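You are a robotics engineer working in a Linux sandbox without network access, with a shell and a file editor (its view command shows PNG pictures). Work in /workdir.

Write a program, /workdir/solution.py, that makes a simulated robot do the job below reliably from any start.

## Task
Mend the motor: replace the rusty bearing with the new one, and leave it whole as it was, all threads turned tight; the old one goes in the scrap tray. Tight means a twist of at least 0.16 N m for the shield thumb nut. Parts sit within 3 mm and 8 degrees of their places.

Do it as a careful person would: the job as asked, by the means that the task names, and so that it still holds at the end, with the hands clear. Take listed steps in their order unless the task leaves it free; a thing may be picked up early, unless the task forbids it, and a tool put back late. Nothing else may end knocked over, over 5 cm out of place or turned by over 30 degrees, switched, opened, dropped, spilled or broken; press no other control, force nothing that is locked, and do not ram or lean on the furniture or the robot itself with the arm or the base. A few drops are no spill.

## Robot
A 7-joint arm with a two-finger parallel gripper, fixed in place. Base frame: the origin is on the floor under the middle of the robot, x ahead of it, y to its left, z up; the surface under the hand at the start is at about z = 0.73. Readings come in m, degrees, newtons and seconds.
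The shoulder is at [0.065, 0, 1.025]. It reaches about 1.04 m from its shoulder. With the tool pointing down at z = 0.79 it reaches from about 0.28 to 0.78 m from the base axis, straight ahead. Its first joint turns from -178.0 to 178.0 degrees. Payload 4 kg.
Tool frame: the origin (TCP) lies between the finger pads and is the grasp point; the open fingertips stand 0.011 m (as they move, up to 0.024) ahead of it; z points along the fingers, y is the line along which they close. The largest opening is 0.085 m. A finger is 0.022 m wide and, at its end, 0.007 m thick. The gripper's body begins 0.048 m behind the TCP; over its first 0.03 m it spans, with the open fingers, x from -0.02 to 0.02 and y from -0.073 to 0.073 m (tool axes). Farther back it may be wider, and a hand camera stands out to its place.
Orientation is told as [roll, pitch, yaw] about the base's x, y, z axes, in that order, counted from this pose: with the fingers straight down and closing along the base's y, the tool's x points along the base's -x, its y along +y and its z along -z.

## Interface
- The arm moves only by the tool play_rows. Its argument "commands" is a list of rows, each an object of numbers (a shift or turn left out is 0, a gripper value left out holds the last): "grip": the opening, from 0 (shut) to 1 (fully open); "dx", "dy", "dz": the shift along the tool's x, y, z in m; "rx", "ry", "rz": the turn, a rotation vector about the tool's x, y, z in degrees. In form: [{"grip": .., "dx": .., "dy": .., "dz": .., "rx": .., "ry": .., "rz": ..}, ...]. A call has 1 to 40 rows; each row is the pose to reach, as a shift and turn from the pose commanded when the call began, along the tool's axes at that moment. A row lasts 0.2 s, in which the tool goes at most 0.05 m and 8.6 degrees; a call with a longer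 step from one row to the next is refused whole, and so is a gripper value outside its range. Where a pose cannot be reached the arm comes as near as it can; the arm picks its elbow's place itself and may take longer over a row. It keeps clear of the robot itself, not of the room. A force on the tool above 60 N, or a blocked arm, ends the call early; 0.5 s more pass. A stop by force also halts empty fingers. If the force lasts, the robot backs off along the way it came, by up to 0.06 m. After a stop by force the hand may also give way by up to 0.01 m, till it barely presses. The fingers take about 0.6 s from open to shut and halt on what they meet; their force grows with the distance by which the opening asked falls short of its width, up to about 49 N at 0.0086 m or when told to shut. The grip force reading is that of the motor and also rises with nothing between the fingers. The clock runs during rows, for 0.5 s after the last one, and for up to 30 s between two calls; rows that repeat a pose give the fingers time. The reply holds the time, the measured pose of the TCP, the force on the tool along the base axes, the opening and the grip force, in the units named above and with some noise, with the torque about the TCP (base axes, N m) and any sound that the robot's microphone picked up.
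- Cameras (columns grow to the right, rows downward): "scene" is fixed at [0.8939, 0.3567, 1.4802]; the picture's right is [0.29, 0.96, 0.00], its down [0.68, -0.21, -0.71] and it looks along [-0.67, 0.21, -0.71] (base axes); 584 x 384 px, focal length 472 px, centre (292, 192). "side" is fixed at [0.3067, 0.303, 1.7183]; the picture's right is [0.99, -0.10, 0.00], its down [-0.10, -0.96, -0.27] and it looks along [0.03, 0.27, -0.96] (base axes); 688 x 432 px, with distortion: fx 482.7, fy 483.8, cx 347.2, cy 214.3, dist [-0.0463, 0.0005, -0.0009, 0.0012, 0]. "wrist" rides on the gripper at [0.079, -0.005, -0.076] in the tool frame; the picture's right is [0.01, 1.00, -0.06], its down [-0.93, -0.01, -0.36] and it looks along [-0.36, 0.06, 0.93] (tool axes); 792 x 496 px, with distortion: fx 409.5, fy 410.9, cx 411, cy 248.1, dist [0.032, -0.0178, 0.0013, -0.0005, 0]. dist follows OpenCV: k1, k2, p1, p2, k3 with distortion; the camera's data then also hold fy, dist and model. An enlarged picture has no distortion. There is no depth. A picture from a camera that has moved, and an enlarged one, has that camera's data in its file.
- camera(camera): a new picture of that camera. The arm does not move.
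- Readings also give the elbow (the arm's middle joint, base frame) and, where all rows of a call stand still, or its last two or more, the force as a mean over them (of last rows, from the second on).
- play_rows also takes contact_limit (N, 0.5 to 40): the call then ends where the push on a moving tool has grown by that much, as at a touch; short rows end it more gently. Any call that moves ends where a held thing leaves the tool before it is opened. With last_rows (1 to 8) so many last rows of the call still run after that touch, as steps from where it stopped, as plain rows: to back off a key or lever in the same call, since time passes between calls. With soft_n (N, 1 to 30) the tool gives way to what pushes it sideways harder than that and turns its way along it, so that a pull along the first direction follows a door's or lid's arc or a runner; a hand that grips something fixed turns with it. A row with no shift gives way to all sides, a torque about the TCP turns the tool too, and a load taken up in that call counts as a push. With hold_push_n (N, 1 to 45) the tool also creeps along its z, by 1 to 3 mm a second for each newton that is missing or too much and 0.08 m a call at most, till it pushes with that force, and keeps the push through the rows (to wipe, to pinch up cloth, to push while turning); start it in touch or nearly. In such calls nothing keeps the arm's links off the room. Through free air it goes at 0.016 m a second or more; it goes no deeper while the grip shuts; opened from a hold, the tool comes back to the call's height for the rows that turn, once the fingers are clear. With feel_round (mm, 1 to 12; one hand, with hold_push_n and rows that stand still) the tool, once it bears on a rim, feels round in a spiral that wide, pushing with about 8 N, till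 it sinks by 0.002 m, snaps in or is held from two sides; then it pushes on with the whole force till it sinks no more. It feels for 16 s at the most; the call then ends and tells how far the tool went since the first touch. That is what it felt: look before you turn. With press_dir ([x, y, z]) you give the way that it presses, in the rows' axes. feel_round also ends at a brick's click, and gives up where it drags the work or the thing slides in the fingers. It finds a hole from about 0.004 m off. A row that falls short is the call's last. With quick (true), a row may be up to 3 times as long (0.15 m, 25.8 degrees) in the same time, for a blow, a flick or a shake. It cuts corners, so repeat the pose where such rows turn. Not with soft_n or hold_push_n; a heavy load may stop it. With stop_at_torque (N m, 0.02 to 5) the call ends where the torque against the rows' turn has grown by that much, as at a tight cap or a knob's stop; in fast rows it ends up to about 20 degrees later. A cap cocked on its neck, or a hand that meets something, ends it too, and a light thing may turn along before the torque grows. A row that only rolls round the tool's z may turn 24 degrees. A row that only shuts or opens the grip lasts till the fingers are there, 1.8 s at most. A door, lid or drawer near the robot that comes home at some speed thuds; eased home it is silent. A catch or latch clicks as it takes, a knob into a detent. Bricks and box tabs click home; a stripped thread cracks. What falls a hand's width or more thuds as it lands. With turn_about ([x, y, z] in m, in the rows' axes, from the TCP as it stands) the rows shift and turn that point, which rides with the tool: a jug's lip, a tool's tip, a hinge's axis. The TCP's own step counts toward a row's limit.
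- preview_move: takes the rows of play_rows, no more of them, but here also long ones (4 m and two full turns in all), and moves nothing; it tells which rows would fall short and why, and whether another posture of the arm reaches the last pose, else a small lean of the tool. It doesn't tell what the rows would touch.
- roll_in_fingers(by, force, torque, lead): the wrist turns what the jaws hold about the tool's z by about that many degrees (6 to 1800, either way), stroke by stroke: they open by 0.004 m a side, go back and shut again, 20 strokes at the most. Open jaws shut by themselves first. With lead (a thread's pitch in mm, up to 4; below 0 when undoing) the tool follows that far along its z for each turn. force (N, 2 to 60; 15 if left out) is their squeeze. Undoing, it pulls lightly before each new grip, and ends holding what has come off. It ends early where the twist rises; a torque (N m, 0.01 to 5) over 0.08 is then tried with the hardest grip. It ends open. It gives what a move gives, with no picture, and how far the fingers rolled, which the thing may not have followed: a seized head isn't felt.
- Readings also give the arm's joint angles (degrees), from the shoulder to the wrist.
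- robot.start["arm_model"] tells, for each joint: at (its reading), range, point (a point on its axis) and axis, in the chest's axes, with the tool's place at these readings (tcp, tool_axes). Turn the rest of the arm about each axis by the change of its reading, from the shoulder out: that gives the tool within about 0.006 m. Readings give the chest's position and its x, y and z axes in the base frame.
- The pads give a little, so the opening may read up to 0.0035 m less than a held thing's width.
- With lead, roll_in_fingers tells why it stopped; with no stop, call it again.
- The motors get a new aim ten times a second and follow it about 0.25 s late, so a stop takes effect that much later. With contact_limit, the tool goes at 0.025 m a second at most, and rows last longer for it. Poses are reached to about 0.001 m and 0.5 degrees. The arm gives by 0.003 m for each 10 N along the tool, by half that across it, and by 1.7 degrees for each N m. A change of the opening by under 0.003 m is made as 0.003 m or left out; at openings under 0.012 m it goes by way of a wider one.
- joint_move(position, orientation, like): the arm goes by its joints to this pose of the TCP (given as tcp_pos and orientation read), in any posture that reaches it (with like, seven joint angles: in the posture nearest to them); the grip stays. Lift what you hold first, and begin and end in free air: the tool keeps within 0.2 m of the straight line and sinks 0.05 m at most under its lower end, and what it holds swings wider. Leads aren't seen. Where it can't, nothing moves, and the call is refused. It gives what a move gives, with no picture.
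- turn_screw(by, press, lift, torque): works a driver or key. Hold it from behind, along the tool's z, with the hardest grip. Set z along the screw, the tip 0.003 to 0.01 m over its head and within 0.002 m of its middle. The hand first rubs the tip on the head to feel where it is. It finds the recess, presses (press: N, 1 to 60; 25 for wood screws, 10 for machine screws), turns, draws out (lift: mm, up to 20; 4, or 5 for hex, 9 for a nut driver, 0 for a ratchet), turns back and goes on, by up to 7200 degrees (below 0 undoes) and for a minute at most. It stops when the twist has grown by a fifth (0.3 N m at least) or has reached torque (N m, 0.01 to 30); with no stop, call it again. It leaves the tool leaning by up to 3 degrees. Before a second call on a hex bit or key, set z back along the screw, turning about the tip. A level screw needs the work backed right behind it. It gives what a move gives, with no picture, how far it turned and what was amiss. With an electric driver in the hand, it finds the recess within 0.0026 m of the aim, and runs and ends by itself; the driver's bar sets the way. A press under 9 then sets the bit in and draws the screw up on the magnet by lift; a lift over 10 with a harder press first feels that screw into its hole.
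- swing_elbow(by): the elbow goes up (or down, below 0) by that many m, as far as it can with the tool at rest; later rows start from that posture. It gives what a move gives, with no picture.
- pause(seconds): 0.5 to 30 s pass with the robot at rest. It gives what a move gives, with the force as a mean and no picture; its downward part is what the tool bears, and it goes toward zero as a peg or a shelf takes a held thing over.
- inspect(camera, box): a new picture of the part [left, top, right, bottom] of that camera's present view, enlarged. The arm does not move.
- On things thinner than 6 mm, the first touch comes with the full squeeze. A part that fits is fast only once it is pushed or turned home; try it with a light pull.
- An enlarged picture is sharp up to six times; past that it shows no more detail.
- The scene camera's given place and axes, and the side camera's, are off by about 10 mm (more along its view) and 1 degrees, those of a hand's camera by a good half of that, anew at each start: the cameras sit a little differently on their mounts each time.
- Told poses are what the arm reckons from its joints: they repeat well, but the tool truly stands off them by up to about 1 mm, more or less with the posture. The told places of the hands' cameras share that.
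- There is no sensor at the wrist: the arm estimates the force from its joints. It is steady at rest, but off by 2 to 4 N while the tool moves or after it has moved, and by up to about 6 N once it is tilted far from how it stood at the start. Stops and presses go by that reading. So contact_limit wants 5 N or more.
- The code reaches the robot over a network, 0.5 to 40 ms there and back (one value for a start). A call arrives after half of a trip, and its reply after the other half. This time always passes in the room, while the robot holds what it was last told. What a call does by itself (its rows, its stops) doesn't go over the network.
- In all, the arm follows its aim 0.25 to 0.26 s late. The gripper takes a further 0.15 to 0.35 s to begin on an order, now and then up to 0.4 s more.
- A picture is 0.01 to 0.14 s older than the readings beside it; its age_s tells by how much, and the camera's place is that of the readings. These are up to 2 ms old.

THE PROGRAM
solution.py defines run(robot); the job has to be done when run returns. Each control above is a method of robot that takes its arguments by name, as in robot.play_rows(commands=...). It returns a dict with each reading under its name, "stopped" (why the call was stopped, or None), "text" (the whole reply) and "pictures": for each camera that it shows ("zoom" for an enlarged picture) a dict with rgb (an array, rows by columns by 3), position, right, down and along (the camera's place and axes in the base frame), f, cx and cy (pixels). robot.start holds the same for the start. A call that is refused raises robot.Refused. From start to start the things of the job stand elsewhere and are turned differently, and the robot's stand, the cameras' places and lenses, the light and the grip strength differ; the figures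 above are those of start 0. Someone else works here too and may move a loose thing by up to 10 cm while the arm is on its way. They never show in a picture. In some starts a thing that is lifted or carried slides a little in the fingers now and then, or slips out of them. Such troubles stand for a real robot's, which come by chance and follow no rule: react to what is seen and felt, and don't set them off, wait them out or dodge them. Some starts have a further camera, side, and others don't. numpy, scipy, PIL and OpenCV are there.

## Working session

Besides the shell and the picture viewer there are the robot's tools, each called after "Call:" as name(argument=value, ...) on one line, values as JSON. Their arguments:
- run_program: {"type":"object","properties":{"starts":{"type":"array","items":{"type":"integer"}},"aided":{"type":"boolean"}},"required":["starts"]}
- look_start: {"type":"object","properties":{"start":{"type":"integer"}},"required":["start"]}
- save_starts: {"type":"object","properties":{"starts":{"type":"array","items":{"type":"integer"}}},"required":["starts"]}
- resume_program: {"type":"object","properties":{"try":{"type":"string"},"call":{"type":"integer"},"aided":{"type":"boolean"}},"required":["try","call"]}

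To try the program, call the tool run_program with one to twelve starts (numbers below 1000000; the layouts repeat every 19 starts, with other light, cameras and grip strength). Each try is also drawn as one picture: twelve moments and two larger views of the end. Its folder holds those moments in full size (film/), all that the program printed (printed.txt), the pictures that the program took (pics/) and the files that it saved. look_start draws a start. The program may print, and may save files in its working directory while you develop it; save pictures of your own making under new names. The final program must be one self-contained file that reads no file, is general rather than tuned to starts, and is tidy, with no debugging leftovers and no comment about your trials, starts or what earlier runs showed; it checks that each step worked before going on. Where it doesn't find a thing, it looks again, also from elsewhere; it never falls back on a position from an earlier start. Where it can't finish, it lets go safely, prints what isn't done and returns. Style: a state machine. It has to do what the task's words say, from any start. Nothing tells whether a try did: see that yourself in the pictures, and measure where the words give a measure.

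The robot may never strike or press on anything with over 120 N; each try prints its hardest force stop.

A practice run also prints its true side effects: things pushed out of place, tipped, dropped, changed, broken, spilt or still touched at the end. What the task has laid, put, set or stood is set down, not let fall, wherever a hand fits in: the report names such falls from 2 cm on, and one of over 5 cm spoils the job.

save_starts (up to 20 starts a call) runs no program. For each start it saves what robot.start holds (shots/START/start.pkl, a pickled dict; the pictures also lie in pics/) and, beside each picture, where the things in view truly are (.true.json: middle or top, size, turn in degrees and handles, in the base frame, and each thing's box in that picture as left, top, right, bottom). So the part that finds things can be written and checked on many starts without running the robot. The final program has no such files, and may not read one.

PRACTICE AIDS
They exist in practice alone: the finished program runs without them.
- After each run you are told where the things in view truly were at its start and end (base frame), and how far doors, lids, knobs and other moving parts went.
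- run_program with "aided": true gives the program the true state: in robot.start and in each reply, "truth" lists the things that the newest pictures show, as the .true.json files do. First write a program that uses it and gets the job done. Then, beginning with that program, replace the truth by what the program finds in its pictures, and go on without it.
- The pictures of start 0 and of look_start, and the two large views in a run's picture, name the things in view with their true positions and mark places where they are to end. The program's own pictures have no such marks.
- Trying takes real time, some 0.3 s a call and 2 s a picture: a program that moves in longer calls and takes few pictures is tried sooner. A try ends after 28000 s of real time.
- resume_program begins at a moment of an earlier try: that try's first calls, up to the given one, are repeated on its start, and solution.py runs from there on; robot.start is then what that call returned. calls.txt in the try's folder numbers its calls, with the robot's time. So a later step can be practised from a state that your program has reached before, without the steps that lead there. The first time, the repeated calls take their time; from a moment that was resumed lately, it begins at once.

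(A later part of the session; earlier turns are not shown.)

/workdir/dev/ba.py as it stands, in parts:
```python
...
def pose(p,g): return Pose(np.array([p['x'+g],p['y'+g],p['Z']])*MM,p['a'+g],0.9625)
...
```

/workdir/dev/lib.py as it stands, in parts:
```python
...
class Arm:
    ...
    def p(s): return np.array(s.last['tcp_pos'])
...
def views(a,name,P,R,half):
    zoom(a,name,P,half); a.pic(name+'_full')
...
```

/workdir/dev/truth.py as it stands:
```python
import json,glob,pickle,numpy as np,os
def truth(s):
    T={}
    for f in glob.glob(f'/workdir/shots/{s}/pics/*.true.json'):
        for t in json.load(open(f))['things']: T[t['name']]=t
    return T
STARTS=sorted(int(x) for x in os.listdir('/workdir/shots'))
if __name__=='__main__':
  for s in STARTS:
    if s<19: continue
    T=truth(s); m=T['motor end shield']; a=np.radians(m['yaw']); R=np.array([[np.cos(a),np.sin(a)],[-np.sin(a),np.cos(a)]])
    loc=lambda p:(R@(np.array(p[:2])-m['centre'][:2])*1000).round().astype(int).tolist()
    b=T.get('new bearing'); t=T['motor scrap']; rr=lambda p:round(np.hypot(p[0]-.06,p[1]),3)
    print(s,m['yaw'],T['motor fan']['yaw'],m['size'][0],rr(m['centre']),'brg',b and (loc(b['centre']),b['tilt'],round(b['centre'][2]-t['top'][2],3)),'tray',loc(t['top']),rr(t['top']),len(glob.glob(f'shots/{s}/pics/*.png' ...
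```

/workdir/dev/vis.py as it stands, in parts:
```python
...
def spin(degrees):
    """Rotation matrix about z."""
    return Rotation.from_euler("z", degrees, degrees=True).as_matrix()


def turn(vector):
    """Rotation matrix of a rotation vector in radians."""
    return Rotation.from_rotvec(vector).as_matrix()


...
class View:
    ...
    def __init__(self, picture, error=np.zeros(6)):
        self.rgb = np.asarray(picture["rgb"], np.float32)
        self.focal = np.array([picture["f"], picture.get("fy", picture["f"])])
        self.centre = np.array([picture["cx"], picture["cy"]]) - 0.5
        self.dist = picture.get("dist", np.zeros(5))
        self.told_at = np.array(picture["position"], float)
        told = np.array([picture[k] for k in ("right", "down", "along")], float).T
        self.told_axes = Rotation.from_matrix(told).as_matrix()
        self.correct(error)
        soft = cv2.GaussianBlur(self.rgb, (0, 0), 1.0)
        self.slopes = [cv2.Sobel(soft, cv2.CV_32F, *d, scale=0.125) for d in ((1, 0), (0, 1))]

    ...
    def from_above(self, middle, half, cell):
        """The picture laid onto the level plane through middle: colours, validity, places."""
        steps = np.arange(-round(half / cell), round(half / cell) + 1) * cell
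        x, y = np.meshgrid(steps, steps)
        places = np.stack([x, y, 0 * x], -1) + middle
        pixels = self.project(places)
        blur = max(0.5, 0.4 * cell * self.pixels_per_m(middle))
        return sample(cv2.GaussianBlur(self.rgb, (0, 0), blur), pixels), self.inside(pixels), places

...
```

```bash
mkdir -p /workdir/src && cd /workdir && cat > src/a_vision.py <<'EOF'
"""Replaces the rusty bearing of a fan motor with the new one.

The job is a state machine (class Repair). Parts are found by fitting their outlines to the
wrist camera's pictures; heights and seats are confirmed by touch.
"""
import math
from collections import Counter
from dataclasses import dataclass, replace
from enum import Enum, auto

import cv2
import numpy as np
from scipy import fft, ndimage
from scipy.spatial.transform import Rotation

MM = 0.001
UP = np.array([0.0, 0.0, 1.0])


# ---------------------------------------------------------------- geometry

def spin(degrees):
    """Rotation matrix about z."""
    return Rotation.from_euler("z", degrees, degrees=True).as_matrix()


def turn(vector):
    """Rotation matrix of a rotation vector in radians."""
    return Rotation.from_rotvec(vector).as_matrix()


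def wrap(degrees, period=360.0):
    return (degrees + period / 2) % period - period / 2


def apart(a, b):
    """Level distance between points."""
    return np.linalg.norm((a - b)[..., :2], axis=-1)


def at_height(point, z):
    return np.array([point[0], point[1], z])


@dataclass(frozen=True, eq=False)
class Pose:
    """The middle of a thing's foot, its heading (degrees), scale and tilt (radians)."""
    at: np.ndarray
    yaw: float = 0.0
    size: float = 1.0
    tilt: tuple = (0.0, 0.0)

    def axes(self):
        return turn([*self.tilt, 0]) @ spin(self.yaw)

    def point(self, local_mm):
        return self.at + np.asarray(local_mm) * MM * self.size @ self.axes().T


# ---------------------------------------------------------------- outlines
# An outline is an array of edge samples, each a point (mm) and a tangent.

def ring(radius, z, x=0.0, start=0.0, end=360.0):
    """A level circle or arc."""
    count = int(np.clip(radius * 4, 24, 72) * (end - start) / 360)
    a = np.radians(np.linspace(start, end, count, endpoint=False))
    c, s = np.cos(a), np.sin(a)
    return np.c_[x + radius * c, radius * s, z + 0 * a, -s, c, 0 * a]


def chain(*corners, gap=4.0):
    """Straight lines through the corners."""
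    samples = []
    for a, b in zip(np.array(corners[:-1], float), np.array(corners[1:], float)):
        length = np.linalg.norm(b - a)
        count = max(1, round(length / gap))
        samples += [np.r_[a + (b - a) * (i + 0.5) / count, (b - a) / length] for i in range(count)]
    return np.array(samples)


def joined(*outlines):
    return np.vstack(outlines)


def moved(edges, shift=(0, 0, 0), yaw=0.0):
    r = spin(yaw)
    return np.c_[edges[:, :3] @ r.T + shift, edges[:, 3:] @ r.T]


def repeated(edges, times, first=0.0):
    """Copies spread evenly round the z axis."""
    return joined(*(moved(edges, yaw=first + 360 * i / times) for i in range(times)))


@dataclass(frozen=True, eq=False)
class Shape:
    """A kind of part at scale 1, in mm from the middle of its foot."""
    face: np.ndarray    # the nearly level outline that it is searched by
    detail: np.ndarray  # further edges, for the exact fit
    period: float       # turn after which it looks the same; 0 if round
    radius: float
    height: float
    seat: float         # height of its foot on the motor
    waist: float        # diameter where it is gripped
    tips: float         # height of the fingertips in that grip
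    straddle: float     # opening at which the fingertips stand on its top


NOTHING = np.zeros((0, 6))
BLADE = chain((16.6, -11.2, 13.2), (31, -22.9, 13.3), (52.9, -43.9, 13.1), (62.7, -40.9, 15.1),
              (72.1, -33.1, 16.6), (78, -20, 18.8), (80.4, 0, 21.8), (78.1, 19.3, 24.5),
              (72.3, 33, 26.6), (62.9, 41, 28.4), (53, 44, 29.9), (31.5, 23.6, 29.9),
              (16.5, 11.3, 29.8))
SLOT = chain((28, 1.9, 5.1), (41.9, 1.9, 5.1), (41.9, -1.9, 5.1), (28, -1.9, 5.1), (28, 1.9, 5.1))
EAR = joined(ring(10.35, 5.1, 60, -110, 110), chain((46, 9, 5.1), (54, 9, 5.1), gap=2),
             chain((46, -9, 5.1), (54, -9, 5.1), gap=2))

CAP = Shape(ring(10.15, 15), NOTHING,
            period=0, radius=11, height=15, seat=115, waist=22, tips=3, straddle=6)
FAN = Shape(repeated(BLADE, 3, 90), ring(18.9, 43.2),
            period=120, radius=81, height=44, seat=70, waist=38, tips=32.5, straddle=20)
NUT = Shape(joined(ring(10, 16), ring(3.17, 16)), NOTHING,
            period=0, radius=11, height=16, seat=61, waist=22, tips=4, straddle=9)
SHIELD = Shape(joined(ring(47.1, 5.1), repeated(SLOT, 12, 15), repeated(EAR, 2)),
               joined(ring(21.45, 20), ring(9.5, 20)),
               period=180, radius=71, height=20, seat=56, waist=43, tips=7.5, straddle=23)
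BEARING = Shape(joined(*(ring(r, 10) for r in (15.65, 13.3, 8.7, 6.2))), NOTHING,
                period=0, radius=16, height=10, seat=60, waist=32, tips=1.5, straddle=19.3)

MOTOR_HEIGHT, MOTOR_RADIUS, SHAFT_TOP, STUD_TOP, STUD_X = 130, 95, 124, 75, 60
PLATE = repeated(chain((79.9, -61.75, 5), (79.9, 61.75, 5), (-79.9, 61.75, 5), gap=6), 2)
HOUSING = joined(ring(47, 56), ring(43.2, 56), repeated(ring(6.1, 56, STUD_X), 2))
STUDS = repeated(ring(2.1, STUD_TOP, STUD_X), 2)
SHAFT = ring(4.5, SHAFT_TOP)


# ---------------------------------------------------------------- vision

def sample(image, pixels):
    grid = np.clip(pixels, -1e4, 1e4).astype(np.float32)
    return cv2.remap(image, grid, None, cv2.INTER_LINEAR, borderMode=cv2.BORDER_REPLICATE)


def slopes(image):
    return [cv2.Sobel(image, cv2.CV_32F, *way, scale=0.125) for way in ((1, 0), (0, 1))]


def has_hue(colours, hue, spread, saturation):
    hsv = cv2.cvtColor(colours / 255, cv2.COLOR_RGB2HSV)
    return (np.abs(wrap(hsv[..., 0] - hue)) < spread) & (hsv[..., 1] > saturation)


def is_green(colours):
    return has_hue(colours, 135, 45, 0.12)


def is_red(colours):
    return has_hue(colours, 2, 18, 0.35)


class View:
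    """One picture with its camera's place, corrected by the error of the camera's mount."""

    def __init__(self, picture, error=np.zeros(6)):
        self.rgb = np.asarray(picture["rgb"], np.float32)
        self.size = np.array(self.rgb.shape[1::-1])
        self.focal = np.array([picture["f"], picture.get("fy", picture["f"])])
        self.centre = np.array([picture["cx"], picture["cy"]]) - 0.5
        self.dist = picture.get("dist", np.zeros(5))
        self.told_at = np.array(picture["position"], float)
        told = np.array([picture[k] for k in ("right", "down", "along")], float).T
        self.told_axes = Rotation.from_matrix(told).as_matrix()
        self.slopes = slopes(cv2.GaussianBlur(self.rgb, (0, 0), 1.0))
        self.correct(error)

    def correct(self, error):
        self.error = error
        self.at = self.told_at + self.told_axes @ error[:3]
        self.axes = self.told_axes @ turn(error[3:])

    def project(self, points):
        local = (points - self.at) @ self.axes
        depth = np.maximum(local[..., 2], 1e-3)
        x, y = local[..., 0] / depth, local[..., 1] / depth
        k1, k2, p1, p2, k3 = self.dist
        r2 = np.minimum(x * x + y * y, 2.5)
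        gain = 1 + r2 * (k1 + r2 * (k2 + r2 * k3))
        bent = np.stack([x * gain + 2 * p1 * x * y + p2 * (r2 + 2 * x * x),
                         y * gain + p1 * (r2 + 2 * y * y) + 2 * p2 * x * y], -1)
        return bent * self.focal + self.centre

    def pixels_per_m(self, point):
        return self.focal[0] / max((point - self.at) @ self.axes[:, 2], 0.02)

    def inside(self, pixels):
        return np.all((pixels > 2) & (pixels < self.size - 3), -1)

    def onto_level(self, points, z):
        """Where the lines of sight through the points meet the height z."""
        rays = points - self.at
        return self.at + rays * (z - self.at[2]) / rays[..., 2:]

    def from_above(self, middle, half, cell):
        """The picture laid onto the level plane through middle: colours, validity, places."""
        steps = np.arange(-round(half / cell), round(half / cell) + 1) * cell
        x, y = np.meshgrid(steps, steps)
        places = np.stack([x, y, 0 * x], -1) + middle
        pixels = self.project(places)
        blur = max(0.5, 0.4 * cell * self.pixels_per_m(middle))
        return sample(cv2.GaussianBlur(self.rgb, (0, 0), blur), pixels), self.inside(pixels), places

    def contrast(self, pixels, normals):
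        """Strength of edges that run square to the normals, at pixels of shape (n, m, 2)."""
        gx, gy = (sample(g, pixels) for g in self.slopes)
        nx, ny = normals[:, None, :1], normals[:, None, 1:]
        across = ((gx * nx + gy * ny) ** 2).sum(-1)
        along = ((gy * nx - gx * ny) ** 2).sum(-1)
        return np.sqrt(across) * (across > 6 * along) * self.inside(pixels)

    def snap(self, edges, pose, reach):
        """The samples with an edge of the picture within reach: points, that edge, its normal."""
        pixels = self.project(pose.point(edges[:, :3]))
        along = self.project(pose.point(edges[:, :3] + 0.1 * edges[:, 3:])) - pixels
        along /= np.linalg.norm(along, axis=1, keepdims=True) + 1e-12
        normals = np.c_[-along[:, 1], along[:, 0]]
        span = max(2.0, reach * self.pixels_per_m(pose.point(edges[:, :3].mean(0))))
        shifts = np.linspace(-span, span, 2 * math.ceil(span * 1.5) + 1)
        profile = self.contrast(pixels[:, None] + shifts[None, :, None] * normals[:, None], normals)
        left, mid, right = profile[:, :-2], profile[:, 1:-1], profile[:, 2:]
        peaks = mid * ((mid >= left) & (mid > right) & (left > 0) & (right > 0) & (mid > 2.5))
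        best = (np.sqrt(peaks) * np.exp(-(shifts[1:-1] / span) ** 2)).argmax(1)
        rows = np.arange(len(best))
        a, b, c = left[rows, best], mid[rows, best], right[rows, best]
        shift = shifts[best + 1] + (shifts[1] - shifts[0]) * (a - c) / (2 * (a - 2 * b + c) - 1e-9)
        found = peaks[rows, best] > 0
        return edges[found, :3], (pixels + shift[:, None] * normals)[found], normals[found]

    def support(self, edges, pose):
        """The share of an outline that the picture shows at this pose."""
        return len(self.snap(edges, pose, 0.5 * MM)[0]) / len(edges)


def search(view, face, guess, radius, period=0, sizes=(1.0,), count=4):
    """The likeliest poses of a level outline within radius of the guess, best first."""
    span = np.linalg.norm(face[:, :2], axis=1).max() * MM * guess.size
    cell = max(span / 35, 0.8 * MM)
    middle = guess.point([0, 0, face[:, 2].mean()])
    colours, valid, places = view.from_above(middle, radius + span * max(sizes), cell)
    gx, gy = slopes(colours)
    field = ((gx + 1j * gy) ** 2).sum(-1)
    field = ndimage.gaussian_filter(field / (np.abs(field) + 60) * valid, 0.8)
    shape = [fft.next_fast_len(len(field))] * 2
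    spectrum = fft.fft2(field, shape)
    yaws = guess.yaw + (np.arange(-period / 2, period / 2, 4.0) if period else np.zeros(1))
    trials = [(yaw, size) for yaw in yaws for size in sizes]
    best, which = np.full(field.shape, -1.0), np.zeros(field.shape, int)
    for index, (yaw, size) in enumerate(trials):
        edges = moved(face, [0, 0, -face[:, 2].mean()], yaw)
        flat = view.onto_level(middle + edges[:, :3] * MM * guess.size * size, middle[2])
        cells = np.round((flat - middle) / cell).astype(int)
        stamp = np.zeros(shape, np.complex64)
        np.add.at(stamp, (cells[:, 1], cells[:, 0]), -(edges[:, 3] + 1j * edges[:, 4]) ** 2)
        score = fft.ifft2(spectrum * fft.fft2(stamp).conj()).real[:len(field), :len(field)]
        which[score > best] = index
        best = np.maximum(best, score)
    best[apart(places, middle) > radius] = -1
    poses = []
    for _ in range(count):
        peak = np.unravel_index(best.argmax(), best.shape)
        yaw, size = trials[which[peak]]
        top = view.at + (places[peak] - view.at) / size
        poses.append(replace(guess, at=guess.at + top - middle, yaw=yaw))
        best[apart(places, places[peak]) < 0.4 * span] = -1
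    return poses


def fit(views, edges, pose, reach, xy=0.01, z=0.0, yaw=0.0, size=0.0, tilt=0.0, mount=False):
    """Moves a pose till its outline lies on the pictures' edges, looking first within reach.

    The named values say how far each quantity may plausibly change. With mount, the error of
    the camera's mount is solved too, and left in the views.
    """
    camera = np.array([0.006, 0.006, 0.015, 0.01, 0.01, 0.01]) * mount
    spread = np.r_[xy, xy, z, yaw, size, tilt, tilt, camera]
    free, error = np.flatnonzero(spread), views[0].error
    scales = [view.pixels_per_m(pose.point(edges[:, :3].mean(0))) for view in views]

    def apply(values):
        d = np.zeros(len(spread))
        d[free] = values * spread[free]
        for view in views if mount else ():
            view.correct(error + d[7:])
        return Pose(pose.at + d[:3], pose.yaw + d[3], pose.size + d[4], tuple(pose.tilt + d[5:7]))

    def misfit(values, pairs):
        trial = apply(values)
        return np.concatenate([((view.project(trial.point(points)) - pixels) * normals).sum(1) / k
                               for view, k, (points, pixels, normals) in zip(views, scales, pairs)])

    values, unit = np.zeros(len(free)), np.eye(len(free))
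    for within in np.geomspace(reach, 0.6 * MM, 8):
        pairs = [view.snap(edges, apply(values), within) for view in views]
        for _ in range(3):
            gaps = misfit(values, pairs)
            rates = np.array([(misfit(values + 1e-3 * e, pairs) - gaps) / 1e-3 for e in unit])
            weighted = rates / (4 * ((within / 4) ** 2 + gaps ** 2))
            values = values - np.linalg.solve(weighted @ rates.T + unit, weighted @ gaps + values)
    return apply(values)
EOF
cat > dev/t2.py <<'EOF'
import sys,pickle,time; sys.path[:0]=['/workdir/src','/workdir/dev']
from a_vision import *
from truth import *
def ringed(view,pose):
    pts=view.onto_level(pose.point(ring(125,20)[:,:3]),0.742)
    px=view.project(pts)
    return (is_green(sample(view.rgb,px[None]))[0]&view.inside(px)).mean()
for s in STARTS:
    d=pickle.load(open(f'/workdir/shots/{s}/start.pkl','rb')); T=truth(s); m=T['motor end shield']
    out=[]
    for cam in('scene','side'):
        if cam not in d['pictures']: continue
        t=time.time(); v=View(d['pictures'][cam])
        g=Pose(v.onto_level(v.at+v.axes[:,2],0.812))
        P=search(v,FAN.face,g,0.35,120,(0.94,1.0,1.06),6)
        P=[fit([v],FAN.face,p,0.005,yaw=5,size=.05) for p in P]
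        S=[(round(v.support(FAN.face,p),2),round(float(ringed(v,p)),2),int(apart(p.at,np.array(m['centre']))*1000),int(wrap(p.yaw-m['yaw'],120))) for p in P]
        i=int(np.argmin([x[2] for x in S])); o=max([x for x in S if x[2]>60],key=lambda x:x[0]+x[1],default=None)
        out.append((i,S[i],o and o[:2]))
    print(s,*out,round(time.time()-t,1))
EOF
python3 dev/t2.py
```

```text
0 (0, (0.72, 0.61, 13, 0), (0.36, 0.62)) (0, (0.79, 0.85, 22, 0), (0.28, 0.47)) 0.4
1 (0, (0.65, 0.6, 15, 0), (0.32, 0.61)) (0, (0.75, 0.62, 9, 0), (0.3, 0.35)) 0.4
2 (0, (0.73, 0.88, 9, 0), (0.35, 0.88)) (0, (0.76, 0.81, 12, 0), (0.3, 0.39)) 0.4
3 (0, (0.61, 0.61, 11, 0), (0.28, 0.72)) (0, (0.78, 0.61, 21, 1), (0.36, 0.18)) 0.3
4 (0, (0.68, 0.42, 21, 0), (0.26, 0.46)) (0, (0.7, 0.92, 7, 0), (0.22, 0.44)) 0.3
5 (0, (0.68, 0.57, 33, 0), (0.3, 0.76)) (0, (0.75, 1.0, 10, 0), (0.27, 0.46)) 0.4
6 (0, (0.77, 0.47, 5, 0), (0.35, 0.5)) (0, (0.81, 0.88, 26, 0), (0.32, 0.46)) 0.3
7 (2, (0.33, 0.32, 30, 10), (0.33, 0.46)) (0, (0.78, 0.75, 12, 0), (0.29, 0.42)) 0.4
8 (0, (0.7, 0.43, 49, 1), (0.24, 0.4)) (0, (0.67, 0.39, 23, 0), (0.29, 0.21)) 0.3
9 (0, (0.75, 0.21, 43, 0), (0.32, 0.26)) (0, (0.81, 0.79, 13, 0), (0.28, 0.86)) 0.3
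10 (1, (0.28, 0.76, 40, -30), (0.27, 0.54)) (0, (0.75, 0.67, 8, 0), (0.27, 0.32)) 0.3
11 (0, (0.7, 0.4, 10, 0), (0.35, 0.54)) (0, (0.75, 0.88, 12, 0), (0.32, 0.42)) 0.3
12 (0, (0.7, 0.31, 33, 0), (0.3, 0.35)) (0, (0.73, 0.97, 17, 0), (0.23, 1.0)) 0.3
13 (2, (0.35, 0.28, 43, -7), (0.31, 0.38)) (0, (0.79, 0.57, 21, 0), (0.29, 0.31)) 0.3
14 (0, (0.76, 0.54, 17, 0), (0.22, 0.57)) (0, (0.77, 0.81, 18, 0), (0.27, 0.46)) 0.4
15 (0, (0.73, 0.83, 9, 0), (0.3, 0.81)) (0, (0.81, 0.82, 6, 0), (0.27, 0.49)) 0.3
16 (0, (0.68, 0.03, 8, 0), (0.34, 0.07)) (0, (0.78, 0.79, 8, 0), (0.29, 0.42)) 0.3
17 (0, (0.84, 0.85, 15, 0), (0.32, 0.96)) (0, (0.7, 0.88, 18, 0), (0.3, 0.42)) 0.3
18 (0, (0.7, 0.65, 31, 0), (0.28, 0.67)) (0, (0.68, 1.0, 2, 0), (0.29, 0.38)) 0.3
19 (0, (0.72, 0.43, 22, 1), (0.34, 0.25)) (0, (0.79, 0.85, 5, 0), (0.32, 0.36)) 0.4
20 (0, (0.68, 0.39, 8, 0), (0.3, 0.86)) (0, (0.78, 0.79, 21, 0), (0.27, 0.4)) 0.4
21 (0, (0.75, 0.33, 22, 0), (0.34, 0.28)) (0, (0.76, 0.88, 11, 0), (0.25, 0.53)) 0.5
22 (0, (0.67, 0.51, 22, 0), (0.29, 0.25)) (0, (0.76, 0.81, 23, 0), (0.22, 0.49)) 0.4
23 (0, (0.71, 0.56, 6, 0), (0.3, 0.56)) (0, (0.72, 0.9, 12, 0), (0.24, 0.51)) 0.4
24 (3, (0.22, 0.65, 8, 42), (0.32, 0.19)) (0, (0.72, 0.22, 9, 0), (0.32, 0.12)) 0.3
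25 (0, (0.74, 0.57, 23, 0), (0.24, 0.4)) (0, (0.81, 0.79, 16, 0), (0.21, 0.47)) 0.4
26 (0, (0.67, 0.33, 40, 0), (0.3, 0.42)) (0, (0.77, 0.68, 10, 0), (0.25, 0.38)) 0.4
27 (0, (0.7, 0.51, 25, 0), (0.25, 0.43)) (0, (0.8, 0.89, 10, 0), (0.26, 0.51)) 0.4
28 (0, (0.7, 0.58, 28, 0), (0.31, 0.62)) (0, (0.72, 0.79, 18, 0), (0.31, 0.44)) 0.3
29 (4, (0.21, 0.06, 129, -52), (0.5, 0.0)) (0, (0.7, 0.85, 4, 0), (0.26, 0.49)) 0.4
30 (0, (0.69, 0.51, 29, 0), (0.28, 0.17)) (0, (0.81, 0.72, 9, 0), (0.36, 0.36)) 0.3
31 (0, (0.72, 0.12, 17, -1), (0.3, 0.18)) (0, (0.82, 0.47, 8, 0), (0.28, 0.24)) 0.3
32 (0, (0.7, 0.4, 27, 0), (0.39, 0.67)) (0, (0.84, 0.82, 7, 0), (0.24, 0.62)) 0.3
33 (0, (0.73, 0.56, 55, -1), (0.27, 0.44)) (0, (0.75, 0.1, 14, 0), (0.35, 0.04)) 0.4
34 (0, (0.7, 0.68, 18, 0), (0.3, 0.71)) (0, (0.69, 0.79, 3, 1), (0.33, 0.4)) 0.3
35 (0, (0.68, 0.58, 22, 0), (0.29, 0.54)) (0, (0.77, 0.76, 22, 0), (0.3, 0.35)) 0.4
36 (0, (0.64, 0.44, 11, 1), (0.35, 0.86)) (0, (0.79, 0.88, 11, 0), (0.28, 0.36)) 0.4
37 (0, (0.67, 0.01, 33, 0), (0.33, 0.03)) (0, (0.77, 0.28, 3, 0), (0.3, 0.21)) 0.4
39 (0, (0.73, 0.54, 14, 0), (0.34, 0.79)) (0, (0.68, 0.82, 25, 0), (0.3, 0.4)) 0.4
```

```bash
cd /workdir && cat > dev/t3.py <<'EOF'
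import sys,pickle,time; sys.path[:0]=['/workdir/src','/workdir/dev']
from a_vision import *
from truth import *
ims=[]
for s in (7,10,13,24,29,37):
    d=pickle.load(open(f'/workdir/shots/{s}/start.pkl','rb')); T=truth(s); m=T['motor end shield']
    v=View(d['pictures']['scene']); c,ok,pl=v.from_above(np.array([*m['centre'][:2],0.833]),0.15,0.0012); ims.append(c)
    g=v.onto_level(v.at+v.axes[:,2],0.812); print(s,(g-m['centre']).round(2),v.at.round(2))
cv2.imwrite('/tmp/m.png',np.hstack(ims)[:,:,::-1])
for cam in('wrist','scene'):
  o=[]
  for s in STARTS:
    d=pickle.load(open(f'/workdir/shots/{s}/start.pkl','rb')); T=truth(s); m=T['motor end shield']
    v=View(d['pictures'][cam]); P=Pose(np.array([*m['centre'][:2],T['motor job board']['foot_top_z'][1]]),m['yaw'])
    def st(pts):
        px=v.project(P.point(pts)); k=v.inside(px)
        if k.sum()<6: return None
        h=cv2.cvtColor(sample(v.rgb,px[k][None])/255,cv2.COLOR_RGB2HSV)[0]; return '%d/%.2f'%tuple(np.median(h,0)[:2])
    o.append(f"{s}:{st([(x,y,0) for x in(-270,-230,-190,190,230,270) for y in(-30,0,30,60,90)])}|{st([(x,-200,-11) for x in range(-300,300,15)])}")
  print(cam,' '.join(o))
EOF
python3 dev/t3.py
```

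```text
7 [-0.02 -0.01  0.  ] [1.09 0.1  1.38]
10 [-0.03  0.04  0.  ] [-0.25 -1.02  1.43]
13 [ 0.01  0.02 -0.  ] [ 0.96 -0.11  1.89]
24 [0.02 0.05 0.  ] [ 1.05 -0.12  1.58]
29 [0.14 0.27 0.  ] [-0.41 -1.1   1.09]
37 [-0.04 -0.01  0.02] [-0.03 -0.96  1.47][ WARN:0@0.413] global loadsave.cpp:1063 imwrite_ Unsupported depth image for selected encoder is fallbacked to CV_8U.
Traceback (most recent call last):
  File "/workdir/dev/t3.py", line 14, in <module>
    v=View(d['pictures'][cam]); P=Pose(np.array([*m['centre'][:2],T['motor job board']['foot_top_z'][1]]),m['yaw'])
                                                                  ~^^^^^^^^^^^^^^^^^^^
KeyError: 'motor job board'
```

View /tmp/m.png

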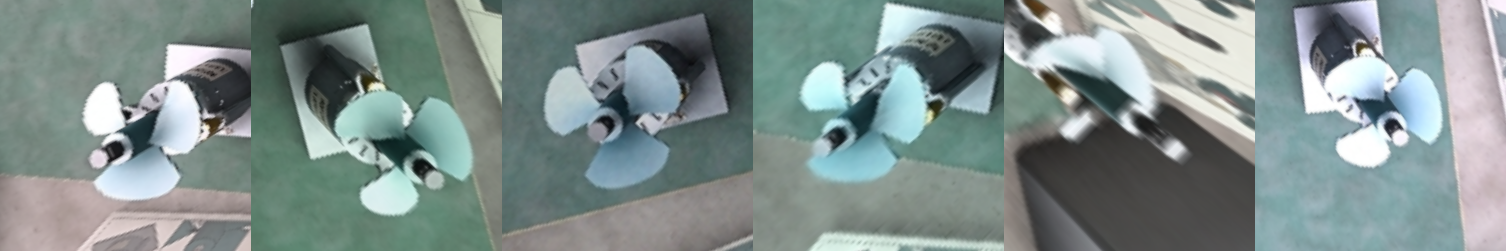

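```bash
cd /workdir && python3 - <<'EOF'
s=open('src/a_vision.py').read()
old=s[s.index("        edges = moved(face, [0, 0, -face[:, 2].mean()], yaw)"):s.index("        score = fft.ifft2")]
new='''        edges = moved(face, [0, 0, -face[:, 2].mean()], yaw) * MM * guess.size * size
        flat = view.onto_level(middle + edges[:, :3], middle[2])
        along = (view.onto_level(middle + edges[:, :3] + edges[:, 3:], middle[2]) - flat) @ [1, 1j, 0]
        cells = np.round((flat - middle) / cell).astype(int)
        stamp = np.zeros(shape, np.complex64)
        np.add.at(stamp, (cells[:, 1], cells[:, 0]), -(along / np.abs(along)) ** 2)
'''
open('src/a_vision.py','w').write(s.replace(old,new))
EOF
sed -i "s/T\['motor job board'\]\['foot_top_z'\]\[1\]/T['motor scrap']['top'][2]-.004/" dev/t3.py; python3 dev/t3.py 2>&1 | tail -2; python3 dev/t2.py | cut -c1-34 | paste - - - 
```

```text
wrist 0:128/0.19|46/0.15 1:128/0.16|43/0.13 2:143/0.20|37/0.15 3:154/0.20|84/0.09 4:177/0.22|267/0.01 5:158/0.18|26/0.09 6:None|157/0.04 7:163/0.21|27/0.06 8:139/0.20|46/0.10 9:151/0.14|26/0.13 10:143/0.18|None 11:145/0.17|38/0.07 12:156/0.12|9/0.11 13:166/0.23|104/0.03 14:156/0.28|103/0.08 15:None|60/0.09 16:156/0.28|94/0.11 17:155/0.24|67/0.09 18:168/0.25|214/0.04 19:182/0.20|239/0.05 20:None|279/0.05 21:133/0.17|36/0.14 22:148/0.19|27/0.12 23:176/0.23|169/0.04 24:161/0.21|74/0.04 25:143/0.25|75/0.10 26:161/0.17|6/0.08 27:159/0.22|62/0.06 28:170/0.19|98/0.04 29:33/0.18|29/0.21 30:145/0.29|91/0.13 31:147/0.22|43/0.13 32:139/0.15|10/0.09 33:155/0.21|74/0.05 34:143/0.17|27/0.15 35:131/0.25|72/0.16 36:136/0.22|56/0.15 37:174/0.20|336/0.05 39:179/0.20|287/0.02
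scene 0:119/0.18|31/0.19 1:107/0.16|37/0.17 2:150/0.31|116/0.11 3:143/0.20|64/0.12 4:175/0.17|331/0.05 5:122/0.15|19/0.09 6:174/0.23|259/0.03 7:152/0.12|6/0.10 8:168/0.30|189/0.08 9:154/0.12|10/0.16 10:148/0.25|85/0.07 11:150/0.15|349/0.08 12:179/0.29|141/0.16 13:173/0.18|25/0.07 14:150/0.15|30/0.13 15:159/0.28|131/0.12 16:183/0.18|333/0.05 17:161/0.32|144/0.13 18:165/0.29|196/0.05 19:145/0.17|23/0.09 20:146/0.24|66/0.09 21:148/0.14|350/0.09 22:139/0.22|36/0.12 23:143/0.17|50/0.11 24:164/0.27|136/0.08 25:156/0.21|51/0.03 26:160/0.14|9/0.09 27:161/0.25|122/0.04 28:122/0.21|46/0.20 29:146/0.18|24/0.10 30:141/0.18|29/0.29 31:136/0.10|16/0.16 32:142/0.21|72/0.06 33:155/0.22|70/0.07 34:125/0.18|31/0.19 35:124/0.15|26/0.22 36:150/0.21|67/0.08 37:185/0.20|337/0.06 39:172/0.25|168/0.05
0 (0, (0.72, 0.61, 13, 0), (0.35, 	1 (0, (0.65, 0.6, 15, 0), (0.32, 0	2 (0, (0.73, 0.88, 9, 0), (0.38, 0
3 (0, (0.61, 0.61, 11, 0), (0.41, 	4 (0, (0.68, 0.42, 21, 0), (0.33, 	5 (0, (0.68, 0.57, 33, 0), (0.3, 0
6 (0, (0.77, 0.47, 5, 0), (0.35, 0	7 (2, (0.33, 0.32, 30, 10), (0.32,	8 (0, (0.7, 0.43, 49, 1), (0.24, 0
9 (0, (0.75, 0.21, 43, 0), (0.32, 	10 (1, (0.28, 0.76, 40, -30), (0.2	11 (0, (0.7, 0.4, 10, 0), (0.35, 0
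12 (0, (0.7, 0.31, 33, 0), (0.38, 	13 (2, (0.35, 0.28, 43, -7), (0.31	14 (0, (0.76, 0.54, 17, 0), (0.19,
15 (0, (0.73, 0.83, 41, 0), (0.3, 	16 (0, (0.68, 0.03, 8, 0), (0.34, 	17 (0, (0.84, 0.85, 15, 0), (0.35,
18 (0, (0.7, 0.65, 31, 0), (0.28, 	19 (0, (0.72, 0.43, 22, 1), (0.35,	20 (0, (0.68, 0.39, 8, 0), (0.3, 0
21 (0, (0.75, 0.33, 22, 0), (0.34,	22 (0, (0.67, 0.51, 22, 0), (0.29,	23 (0, (0.71, 0.56, 6, 0), (0.3, 0
24 (0, (0.68, 0.42, 23, -1), (0.32	25 (0, (0.74, 0.57, 23, 0), (0.18,	26 (0, (0.67, 0.33, 40, 0), (0.35,
27 (0, (0.7, 0.51, 25, 0), (0.25, 	28 (0, (0.7, 0.58, 28, 0), (0.31, 	29 (1, (0.42, 0.03, 210, -58), (0.
30 (0, (0.69, 0.51, 29, 0), (0.28,	31 (0, (0.72, 0.12, 17, -1), (0.3,	32 (0, (0.7, 0.4, 27, 0), (0.39, 0
33 (0, (0.73, 0.56, 55, -1), (0.23	34 (0, (0.7, 0.68, 18, 0), (0.3, 0	35 (0, (0.68, 0.58, 22, 0), (0.37,
36 (0, (0.64, 0.44, 11, 1), (0.37,	37 (0, (0.67, 0.01, 33, 0), (0.33,	39 (0, (0.73, 0.54, 14, 0), (0.34,
```

```bash
cd /workdir && cat > dev/t4.py <<'EOF'
import sys,pickle,time; sys.path[:0]=['/workdir/src','/workdir/dev']
from a_vision import *
from truth import *
ims=[]
for s in (7,10,13,26):
    d=pickle.load(open(f'/workdir/shots/{s}/start.pkl','rb')); T=truth(s); m=T['motor end shield']
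    v=View(d['pictures']['scene']); sz=m['size'][0]/.141
    P=Pose(np.array([*m['centre'][:2],T['motor fan']['foot_top_z'][0]]),m['yaw'],sz)
    best=max((fit([v],FAN.face,replace(P,at=P.at+[x,y,0]),0.006,yaw=5,size=.05) for x in np.arange(-.04,.041,.008) for y in np.arange(-.04,.041,.008)),key=lambda p:v.support(FAN.face,p))
    Q=search(v,FAN.face,replace(P,size=1,yaw=0),0.35,120,(0.94,1.0,1.06),6)
    print(s,sz,best,v.support(FAN.face,best),[((q.at-best.at).round(2),q.yaw) for q in Q])
    im=cv2.resize(v.rgb.astype(np.uint8),None,fx=1,fy=1)
    for p,c in [(best,(255,0,0))]+[(q,(255,255,0)) for q in Q]:
        for u in v.project(p.point(FAN.face[::2,:3])): cv2.circle(im,tuple(u.round().astype(int)),0,c,-1)
    ims.append(cv2.resize(im,(640,420)))
cv2.imwrite('/tmp/m.png',np.hstack(ims[:3])[:,:,::-1])
EOF
python3 dev/t4.py
```

```text
7 0.971631205673759 Pose(at=array([0.39033702, 0.49679676, 0.816     ]), yaw=np.float64(4.023034603050719), size=np.float64(0.9572378967241504), tilt=(np.float64(0.0), np.float64(0.0))) 0.7272727272727273 [(array([-0.05,  0.02, -0.03]), np.float64(4.0)), (array([ 0.06,  0.01, -0.03]), np.float64(4.0)), (array([ 0.  , -0.03, -0.03]), np.float64(12.0)), (array([ 0.3 , -0.15,  0.  ]), np.float64(-60.0)), (array([0.18, 0.21, 0.  ]), np.float64(36.0)), (array([ 0.12,  0.34, -0.03]), np.float64(20.0))]
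10 0.9574468085106385 Pose(at=array([ 0.34769685, -0.46640608,  0.816     ]), yaw=np.float64(-104.34241163816128), size=np.float64(0.9924912138295627), tilt=(np.float64(0.0), np.float64(0.0))) 0.6727272727272727 [(array([-0., -0.,  0.]), np.float64(16.0)), (array([ 0.  , -0.06, -0.04]), np.float64(-12.0)), (array([-0.26, -0.26,  0.03]), np.float64(-60.0)), (array([ 0.25,  0.14, -0.04]), np.float64(-28.0)), (array([ 0.2 , -0.21, -0.04]), np.float64(-48.0)), (array([-0.15, -0.25, -0.04]), np.float64(4.0))]
13 1.0638297872340425 Pose(at=array([0.41749438, 0.41420932, 0.817     ]), yaw=np.float64(-14.142879876545658), size=np.float64(1.0762702349903104), tilt=(np.float64(0.0), np.float64(0.0))) 0.7212121212121212 [(array([ 0.03, -0.03,  0.06]), np.float64(-12.0)), (array([ 0.04,  0.05, -0.07]), np.float64(-24.0)), (array([ 0.22, -0.21, -0.07]), np.float64(-60.0)), (array([0.27, 0.12, 0.  ]), np.float64(52.0)), (array([ 0.26, -0.15,  0.  ]), np.float64(-20.0)), (array([ 0.12,  0.03, -0.07]), np.float64(-4.0))]
26 0.971631205673759 Pose(at=array([0.37657089, 0.47682568, 0.816     ]), yaw=np.float64(4.936765579806313), size=np.float64(0.945187753150455), tilt=(np.float64(0.0), np.float64(0.0))) 0.6606060606060606 [(array([-0.03,  0.03, -0.03]), np.float64(4.0)), (array([0.1 , 0.13, 0.  ]), np.float64(48.0)), (array([0.2 , 0.11, 0.03]), np.float64(-60.0)), (array([0.17, 0.19, 0.  ]), np.float64(36.0)), (array([-0.01,  0.2 ,  0.  ]), np.float64(8.0)), (array([-0.06,  0.1 ,  0.  ]), np.float64(56.0))]
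```

View /tmp/m.png

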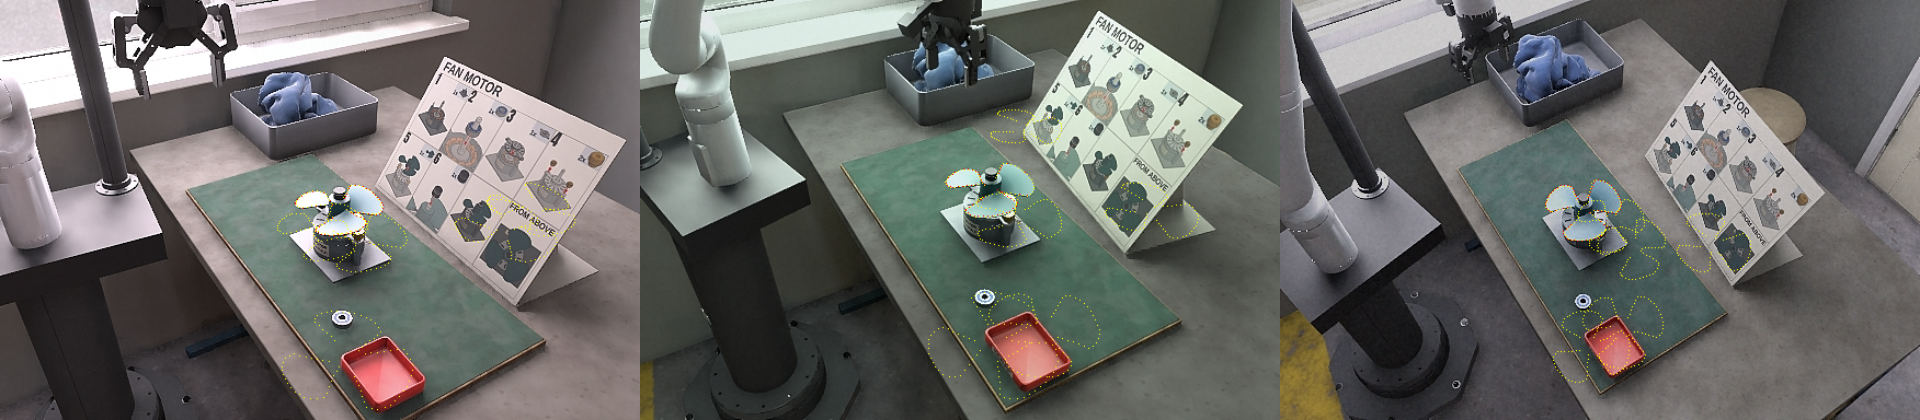

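```bash
cd /workdir && cut -c1-120 runs/009_start0/printed.txt | awk 'NR<6 || NR%2==0' | tail -26; sed -n '/^def run/,$p' dev/exp7.py | cut -c1-200 | head -30; ls runs/009_start0 | head -20
```

```text
0
touch 553.0 p 0.2544,0.5855,0.8843 zc 0.8843 o 0.0,0.3,-170.7 F -0.1,-2.1,2.7 Tz 0.05 w 0.0308 48.7 stopped in row 6: th
    [([0.254, 0.585, 0.863], 9.0, 0)]
pre 554.2 p 0.2544,0.5855,0.8842 zc 0.8803 o -0.1,0.4,-170.7 F 0.9,-4.4,8.4 Tz 0.06 w 0.0308 48.8   
wig0.0005 556.7 p 0.2544,0.5856,0.8841 zc 0.8803 o -0.1,0.4,-170.7 F 0.9,-4.4,8.3 Tz 0.07 w 0.0308 48.8   
pre 557.5 p 0.2544,0.5856,0.8841 zc 0.8801 o -0.1,0.4,-170.7 F 0.8,-4.4,8.2 Tz 0.06 w 0.0308 49.0   
pre 560.7 p 0.2544,0.5856,0.884 zc 0.8800 o -0.1,0.4,-170.8 F 0.9,-4.3,8.3 Tz 0.05 w 0.0308 48.7   
pre 563.9 p 0.2544,0.5856,0.884 zc 0.8800 o -0.1,0.4,-170.8 F 0.8,-4.2,8.3 Tz 0.05 w 0.0308 48.9   
pre 567.2 p 0.2545,0.5857,0.8838 zc 0.8798 o -0.1,0.0,-170.8 F 0.6,-4.0,8.4 Tz 0.06 w 0.0308 48.8   
pre 570.4 p 0.2548,0.5856,0.8837 zc 0.8797 o -0.1,0.0,-170.8 F 0.3,-4.3,8.2 Tz 0.06 w 0.0308 48.2   
pre 573.6 p 0.2548,0.5856,0.8835 zc 0.8795 o 0.0,0.0,-170.8 F 0.1,-4.0,8.1 Tz 0.04 w 0.0308 49.1   
    [([0.254, 0.585, 0.863], 9.0, 0)]
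    [([0.254, 0.585, 0.861], 9.0, 0)]
touch 584.0 p 0.2537,0.586,0.89 zc 0.8900 o 0.3,0.0,-170.8 F -0.7,-1.1,2.7 Tz 0.03 w 0.0175 0.2 stopped in row 5: the fo
push 585.4 p 0.2535,0.5859,0.8899 zc 0.8860 o 0.1,0.1,-170.8 F -1.1,-2.5,8.1 Tz 0.02 w 0.0175 0.2   
push 588.0 p 0.2535,0.5859,0.8897 zc 0.8780 o -0.1,0.2,-170.8 F -2.3,-4.0,19.0 Tz 0.03 w 0.0175 1.4   
push 591.1 p 0.2536,0.5865,0.8862 zc 0.8700 o -0.5,0.4,-170.8 F -3.1,-5.7,24.5 Tz 0.09 w 0.0149 3.9   
push 593.8 p 0.2536,0.5865,0.8778 zc 0.8620 o -0.4,0.4,-170.9 F -3.4,-5.3,25.0 Tz 0.1 w 0.0149 4.6   
push 596.4 p 0.2536,0.5865,0.8695 zc 0.8540 o -0.4,0.4,-170.9 F -3.6,-5.8,24.9 Tz 0.13 w 0.0149 3.8   
push 599.0 p 0.2536,0.5866,0.8613 zc 0.8460 o -0.4,0.4,-170.9 F -3.2,-5.5,25.7 Tz 0.15 w 0.0149 4.3   
push 601.7 p 0.2537,0.5868,0.8537 zc 0.8380 o -0.4,0.4,-170.9 F -3.1,-6.5,26.0 Tz 0.14 w 0.0149 4.4   
push 604.3 p 0.2536,0.5868,0.8454 zc 0.8300 o -0.4,0.4,-170.9 F -2.4,-5.9,25.8 Tz 0.13 w 0.0149 3.9   
push 606.9 p 0.2535,0.5869,0.8374 zc 0.8220 o -0.3,0.4,-170.8 F -2.4,-6.4,25.2 Tz 0.09 w 0.0149 4.6   
push 609.6 p 0.2535,0.5869,0.8334 zc 0.8140 o -0.4,0.4,-170.8 F -1.9,-5.7,30.1 Tz 0.14 w 0.0149 4.2   
push 612.2 p 0.2534,0.5871,0.8334 zc 0.8060 o -0.4,0.5,-170.8 F -2.7,-9.9,41.8 Tz 0.13 w 0.0151 4.8   
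    [([0.254, 0.586, 0.804], 9.0, 0)]
def run(robot):
    a=Arm2(robot); print(round(time.time()-T0))
    R=down(psi-180)
    for z in (0.17,0.19,0.16,0.18,0.124*s+0.004+tip(0.03)): a.move(B(0,0,z),R)
    a.dz(-0.02,contact_limit=8); a.show('touch')
    for i in range(22):
        z0=a.p[2]; a.dz(-0.004,hold=1); a.show('push')
        if a.last['contact_force'][2]>32 or a.p[2]-a.pc[2]>0.018: break
    tr(a,'new bearing')
    if a.p[2]>0.83: return
    a.dz(a.p[2]-a.pc[2]); a.show()
    a.grip(0.045); a.move(B(0,0,0.17),R,grip=0.052); views(a,'newon',B(0,0,0.07),R,0.075); tr(a,'new bearing')
    Psh=B(-0.19,-0.105,0.0301)
    a.move(Psh+[0,0,0.14],R); a.move(Psh+[0,0,0.02],R);a.move(Psh,R,step=0.005); a.grip(0); a.show('shield')
    a.move(Psh+[0,0,0.14],R); a.move(B(0,0,0.17),R)
    a.move(B(0,0,0.124*s+0.012+tip(0.04)),R)
    a.dz(-0.085,step=0.005,contact_limit=8); a.show('insert'); tr(a,'motor end shield')
    for i in range(8):
        a.dz(-0.003,hold=1); a.show('push')
        if a.last['contact_force'][2]>12: break
    tr(a,'motor end shield'); a.pic('shieldin')
    if a.p[2]>0.829: return
    a.dz(a.p[2]-a.pc[2])
    a.grip(0.052); a.move(B(0,0,0.17),R); views(a,'shieldon2',B(0,0,0.07),R,0.075)
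    for sg in (-1,1):
        a.move(B(sg*0.06,-0.115,0.17),R,grip=0.034)
        a.move(B(sg*0.06,-0.115,0.05),R); a.move(B(sg*0.06,-0.115,0.007+tip(0.021)),R,step=0.005); a.grip(0.016); a.show('nut')
        a.move(B(sg*0.06,-0.115,0.125),R); a.move(B(sg*0.06*s,0,0.125),R); views(a,f'nutover{sg}',a.p+[0.0,0,-0.035],R,0.035)
        a.move(B(sg*0.06*s,0,0.074*s+0.007+tip(0.021)),down(psi-180+72))
        a.dz(-0.015,0.001,contact_limit=6); a.show('insert'); tr(a,'shield thumb nut')
calls.txt
film
film.png
newon.pkl
newon_full.pkl
pics
printed.txt
solution.py
stuck.pkl
```

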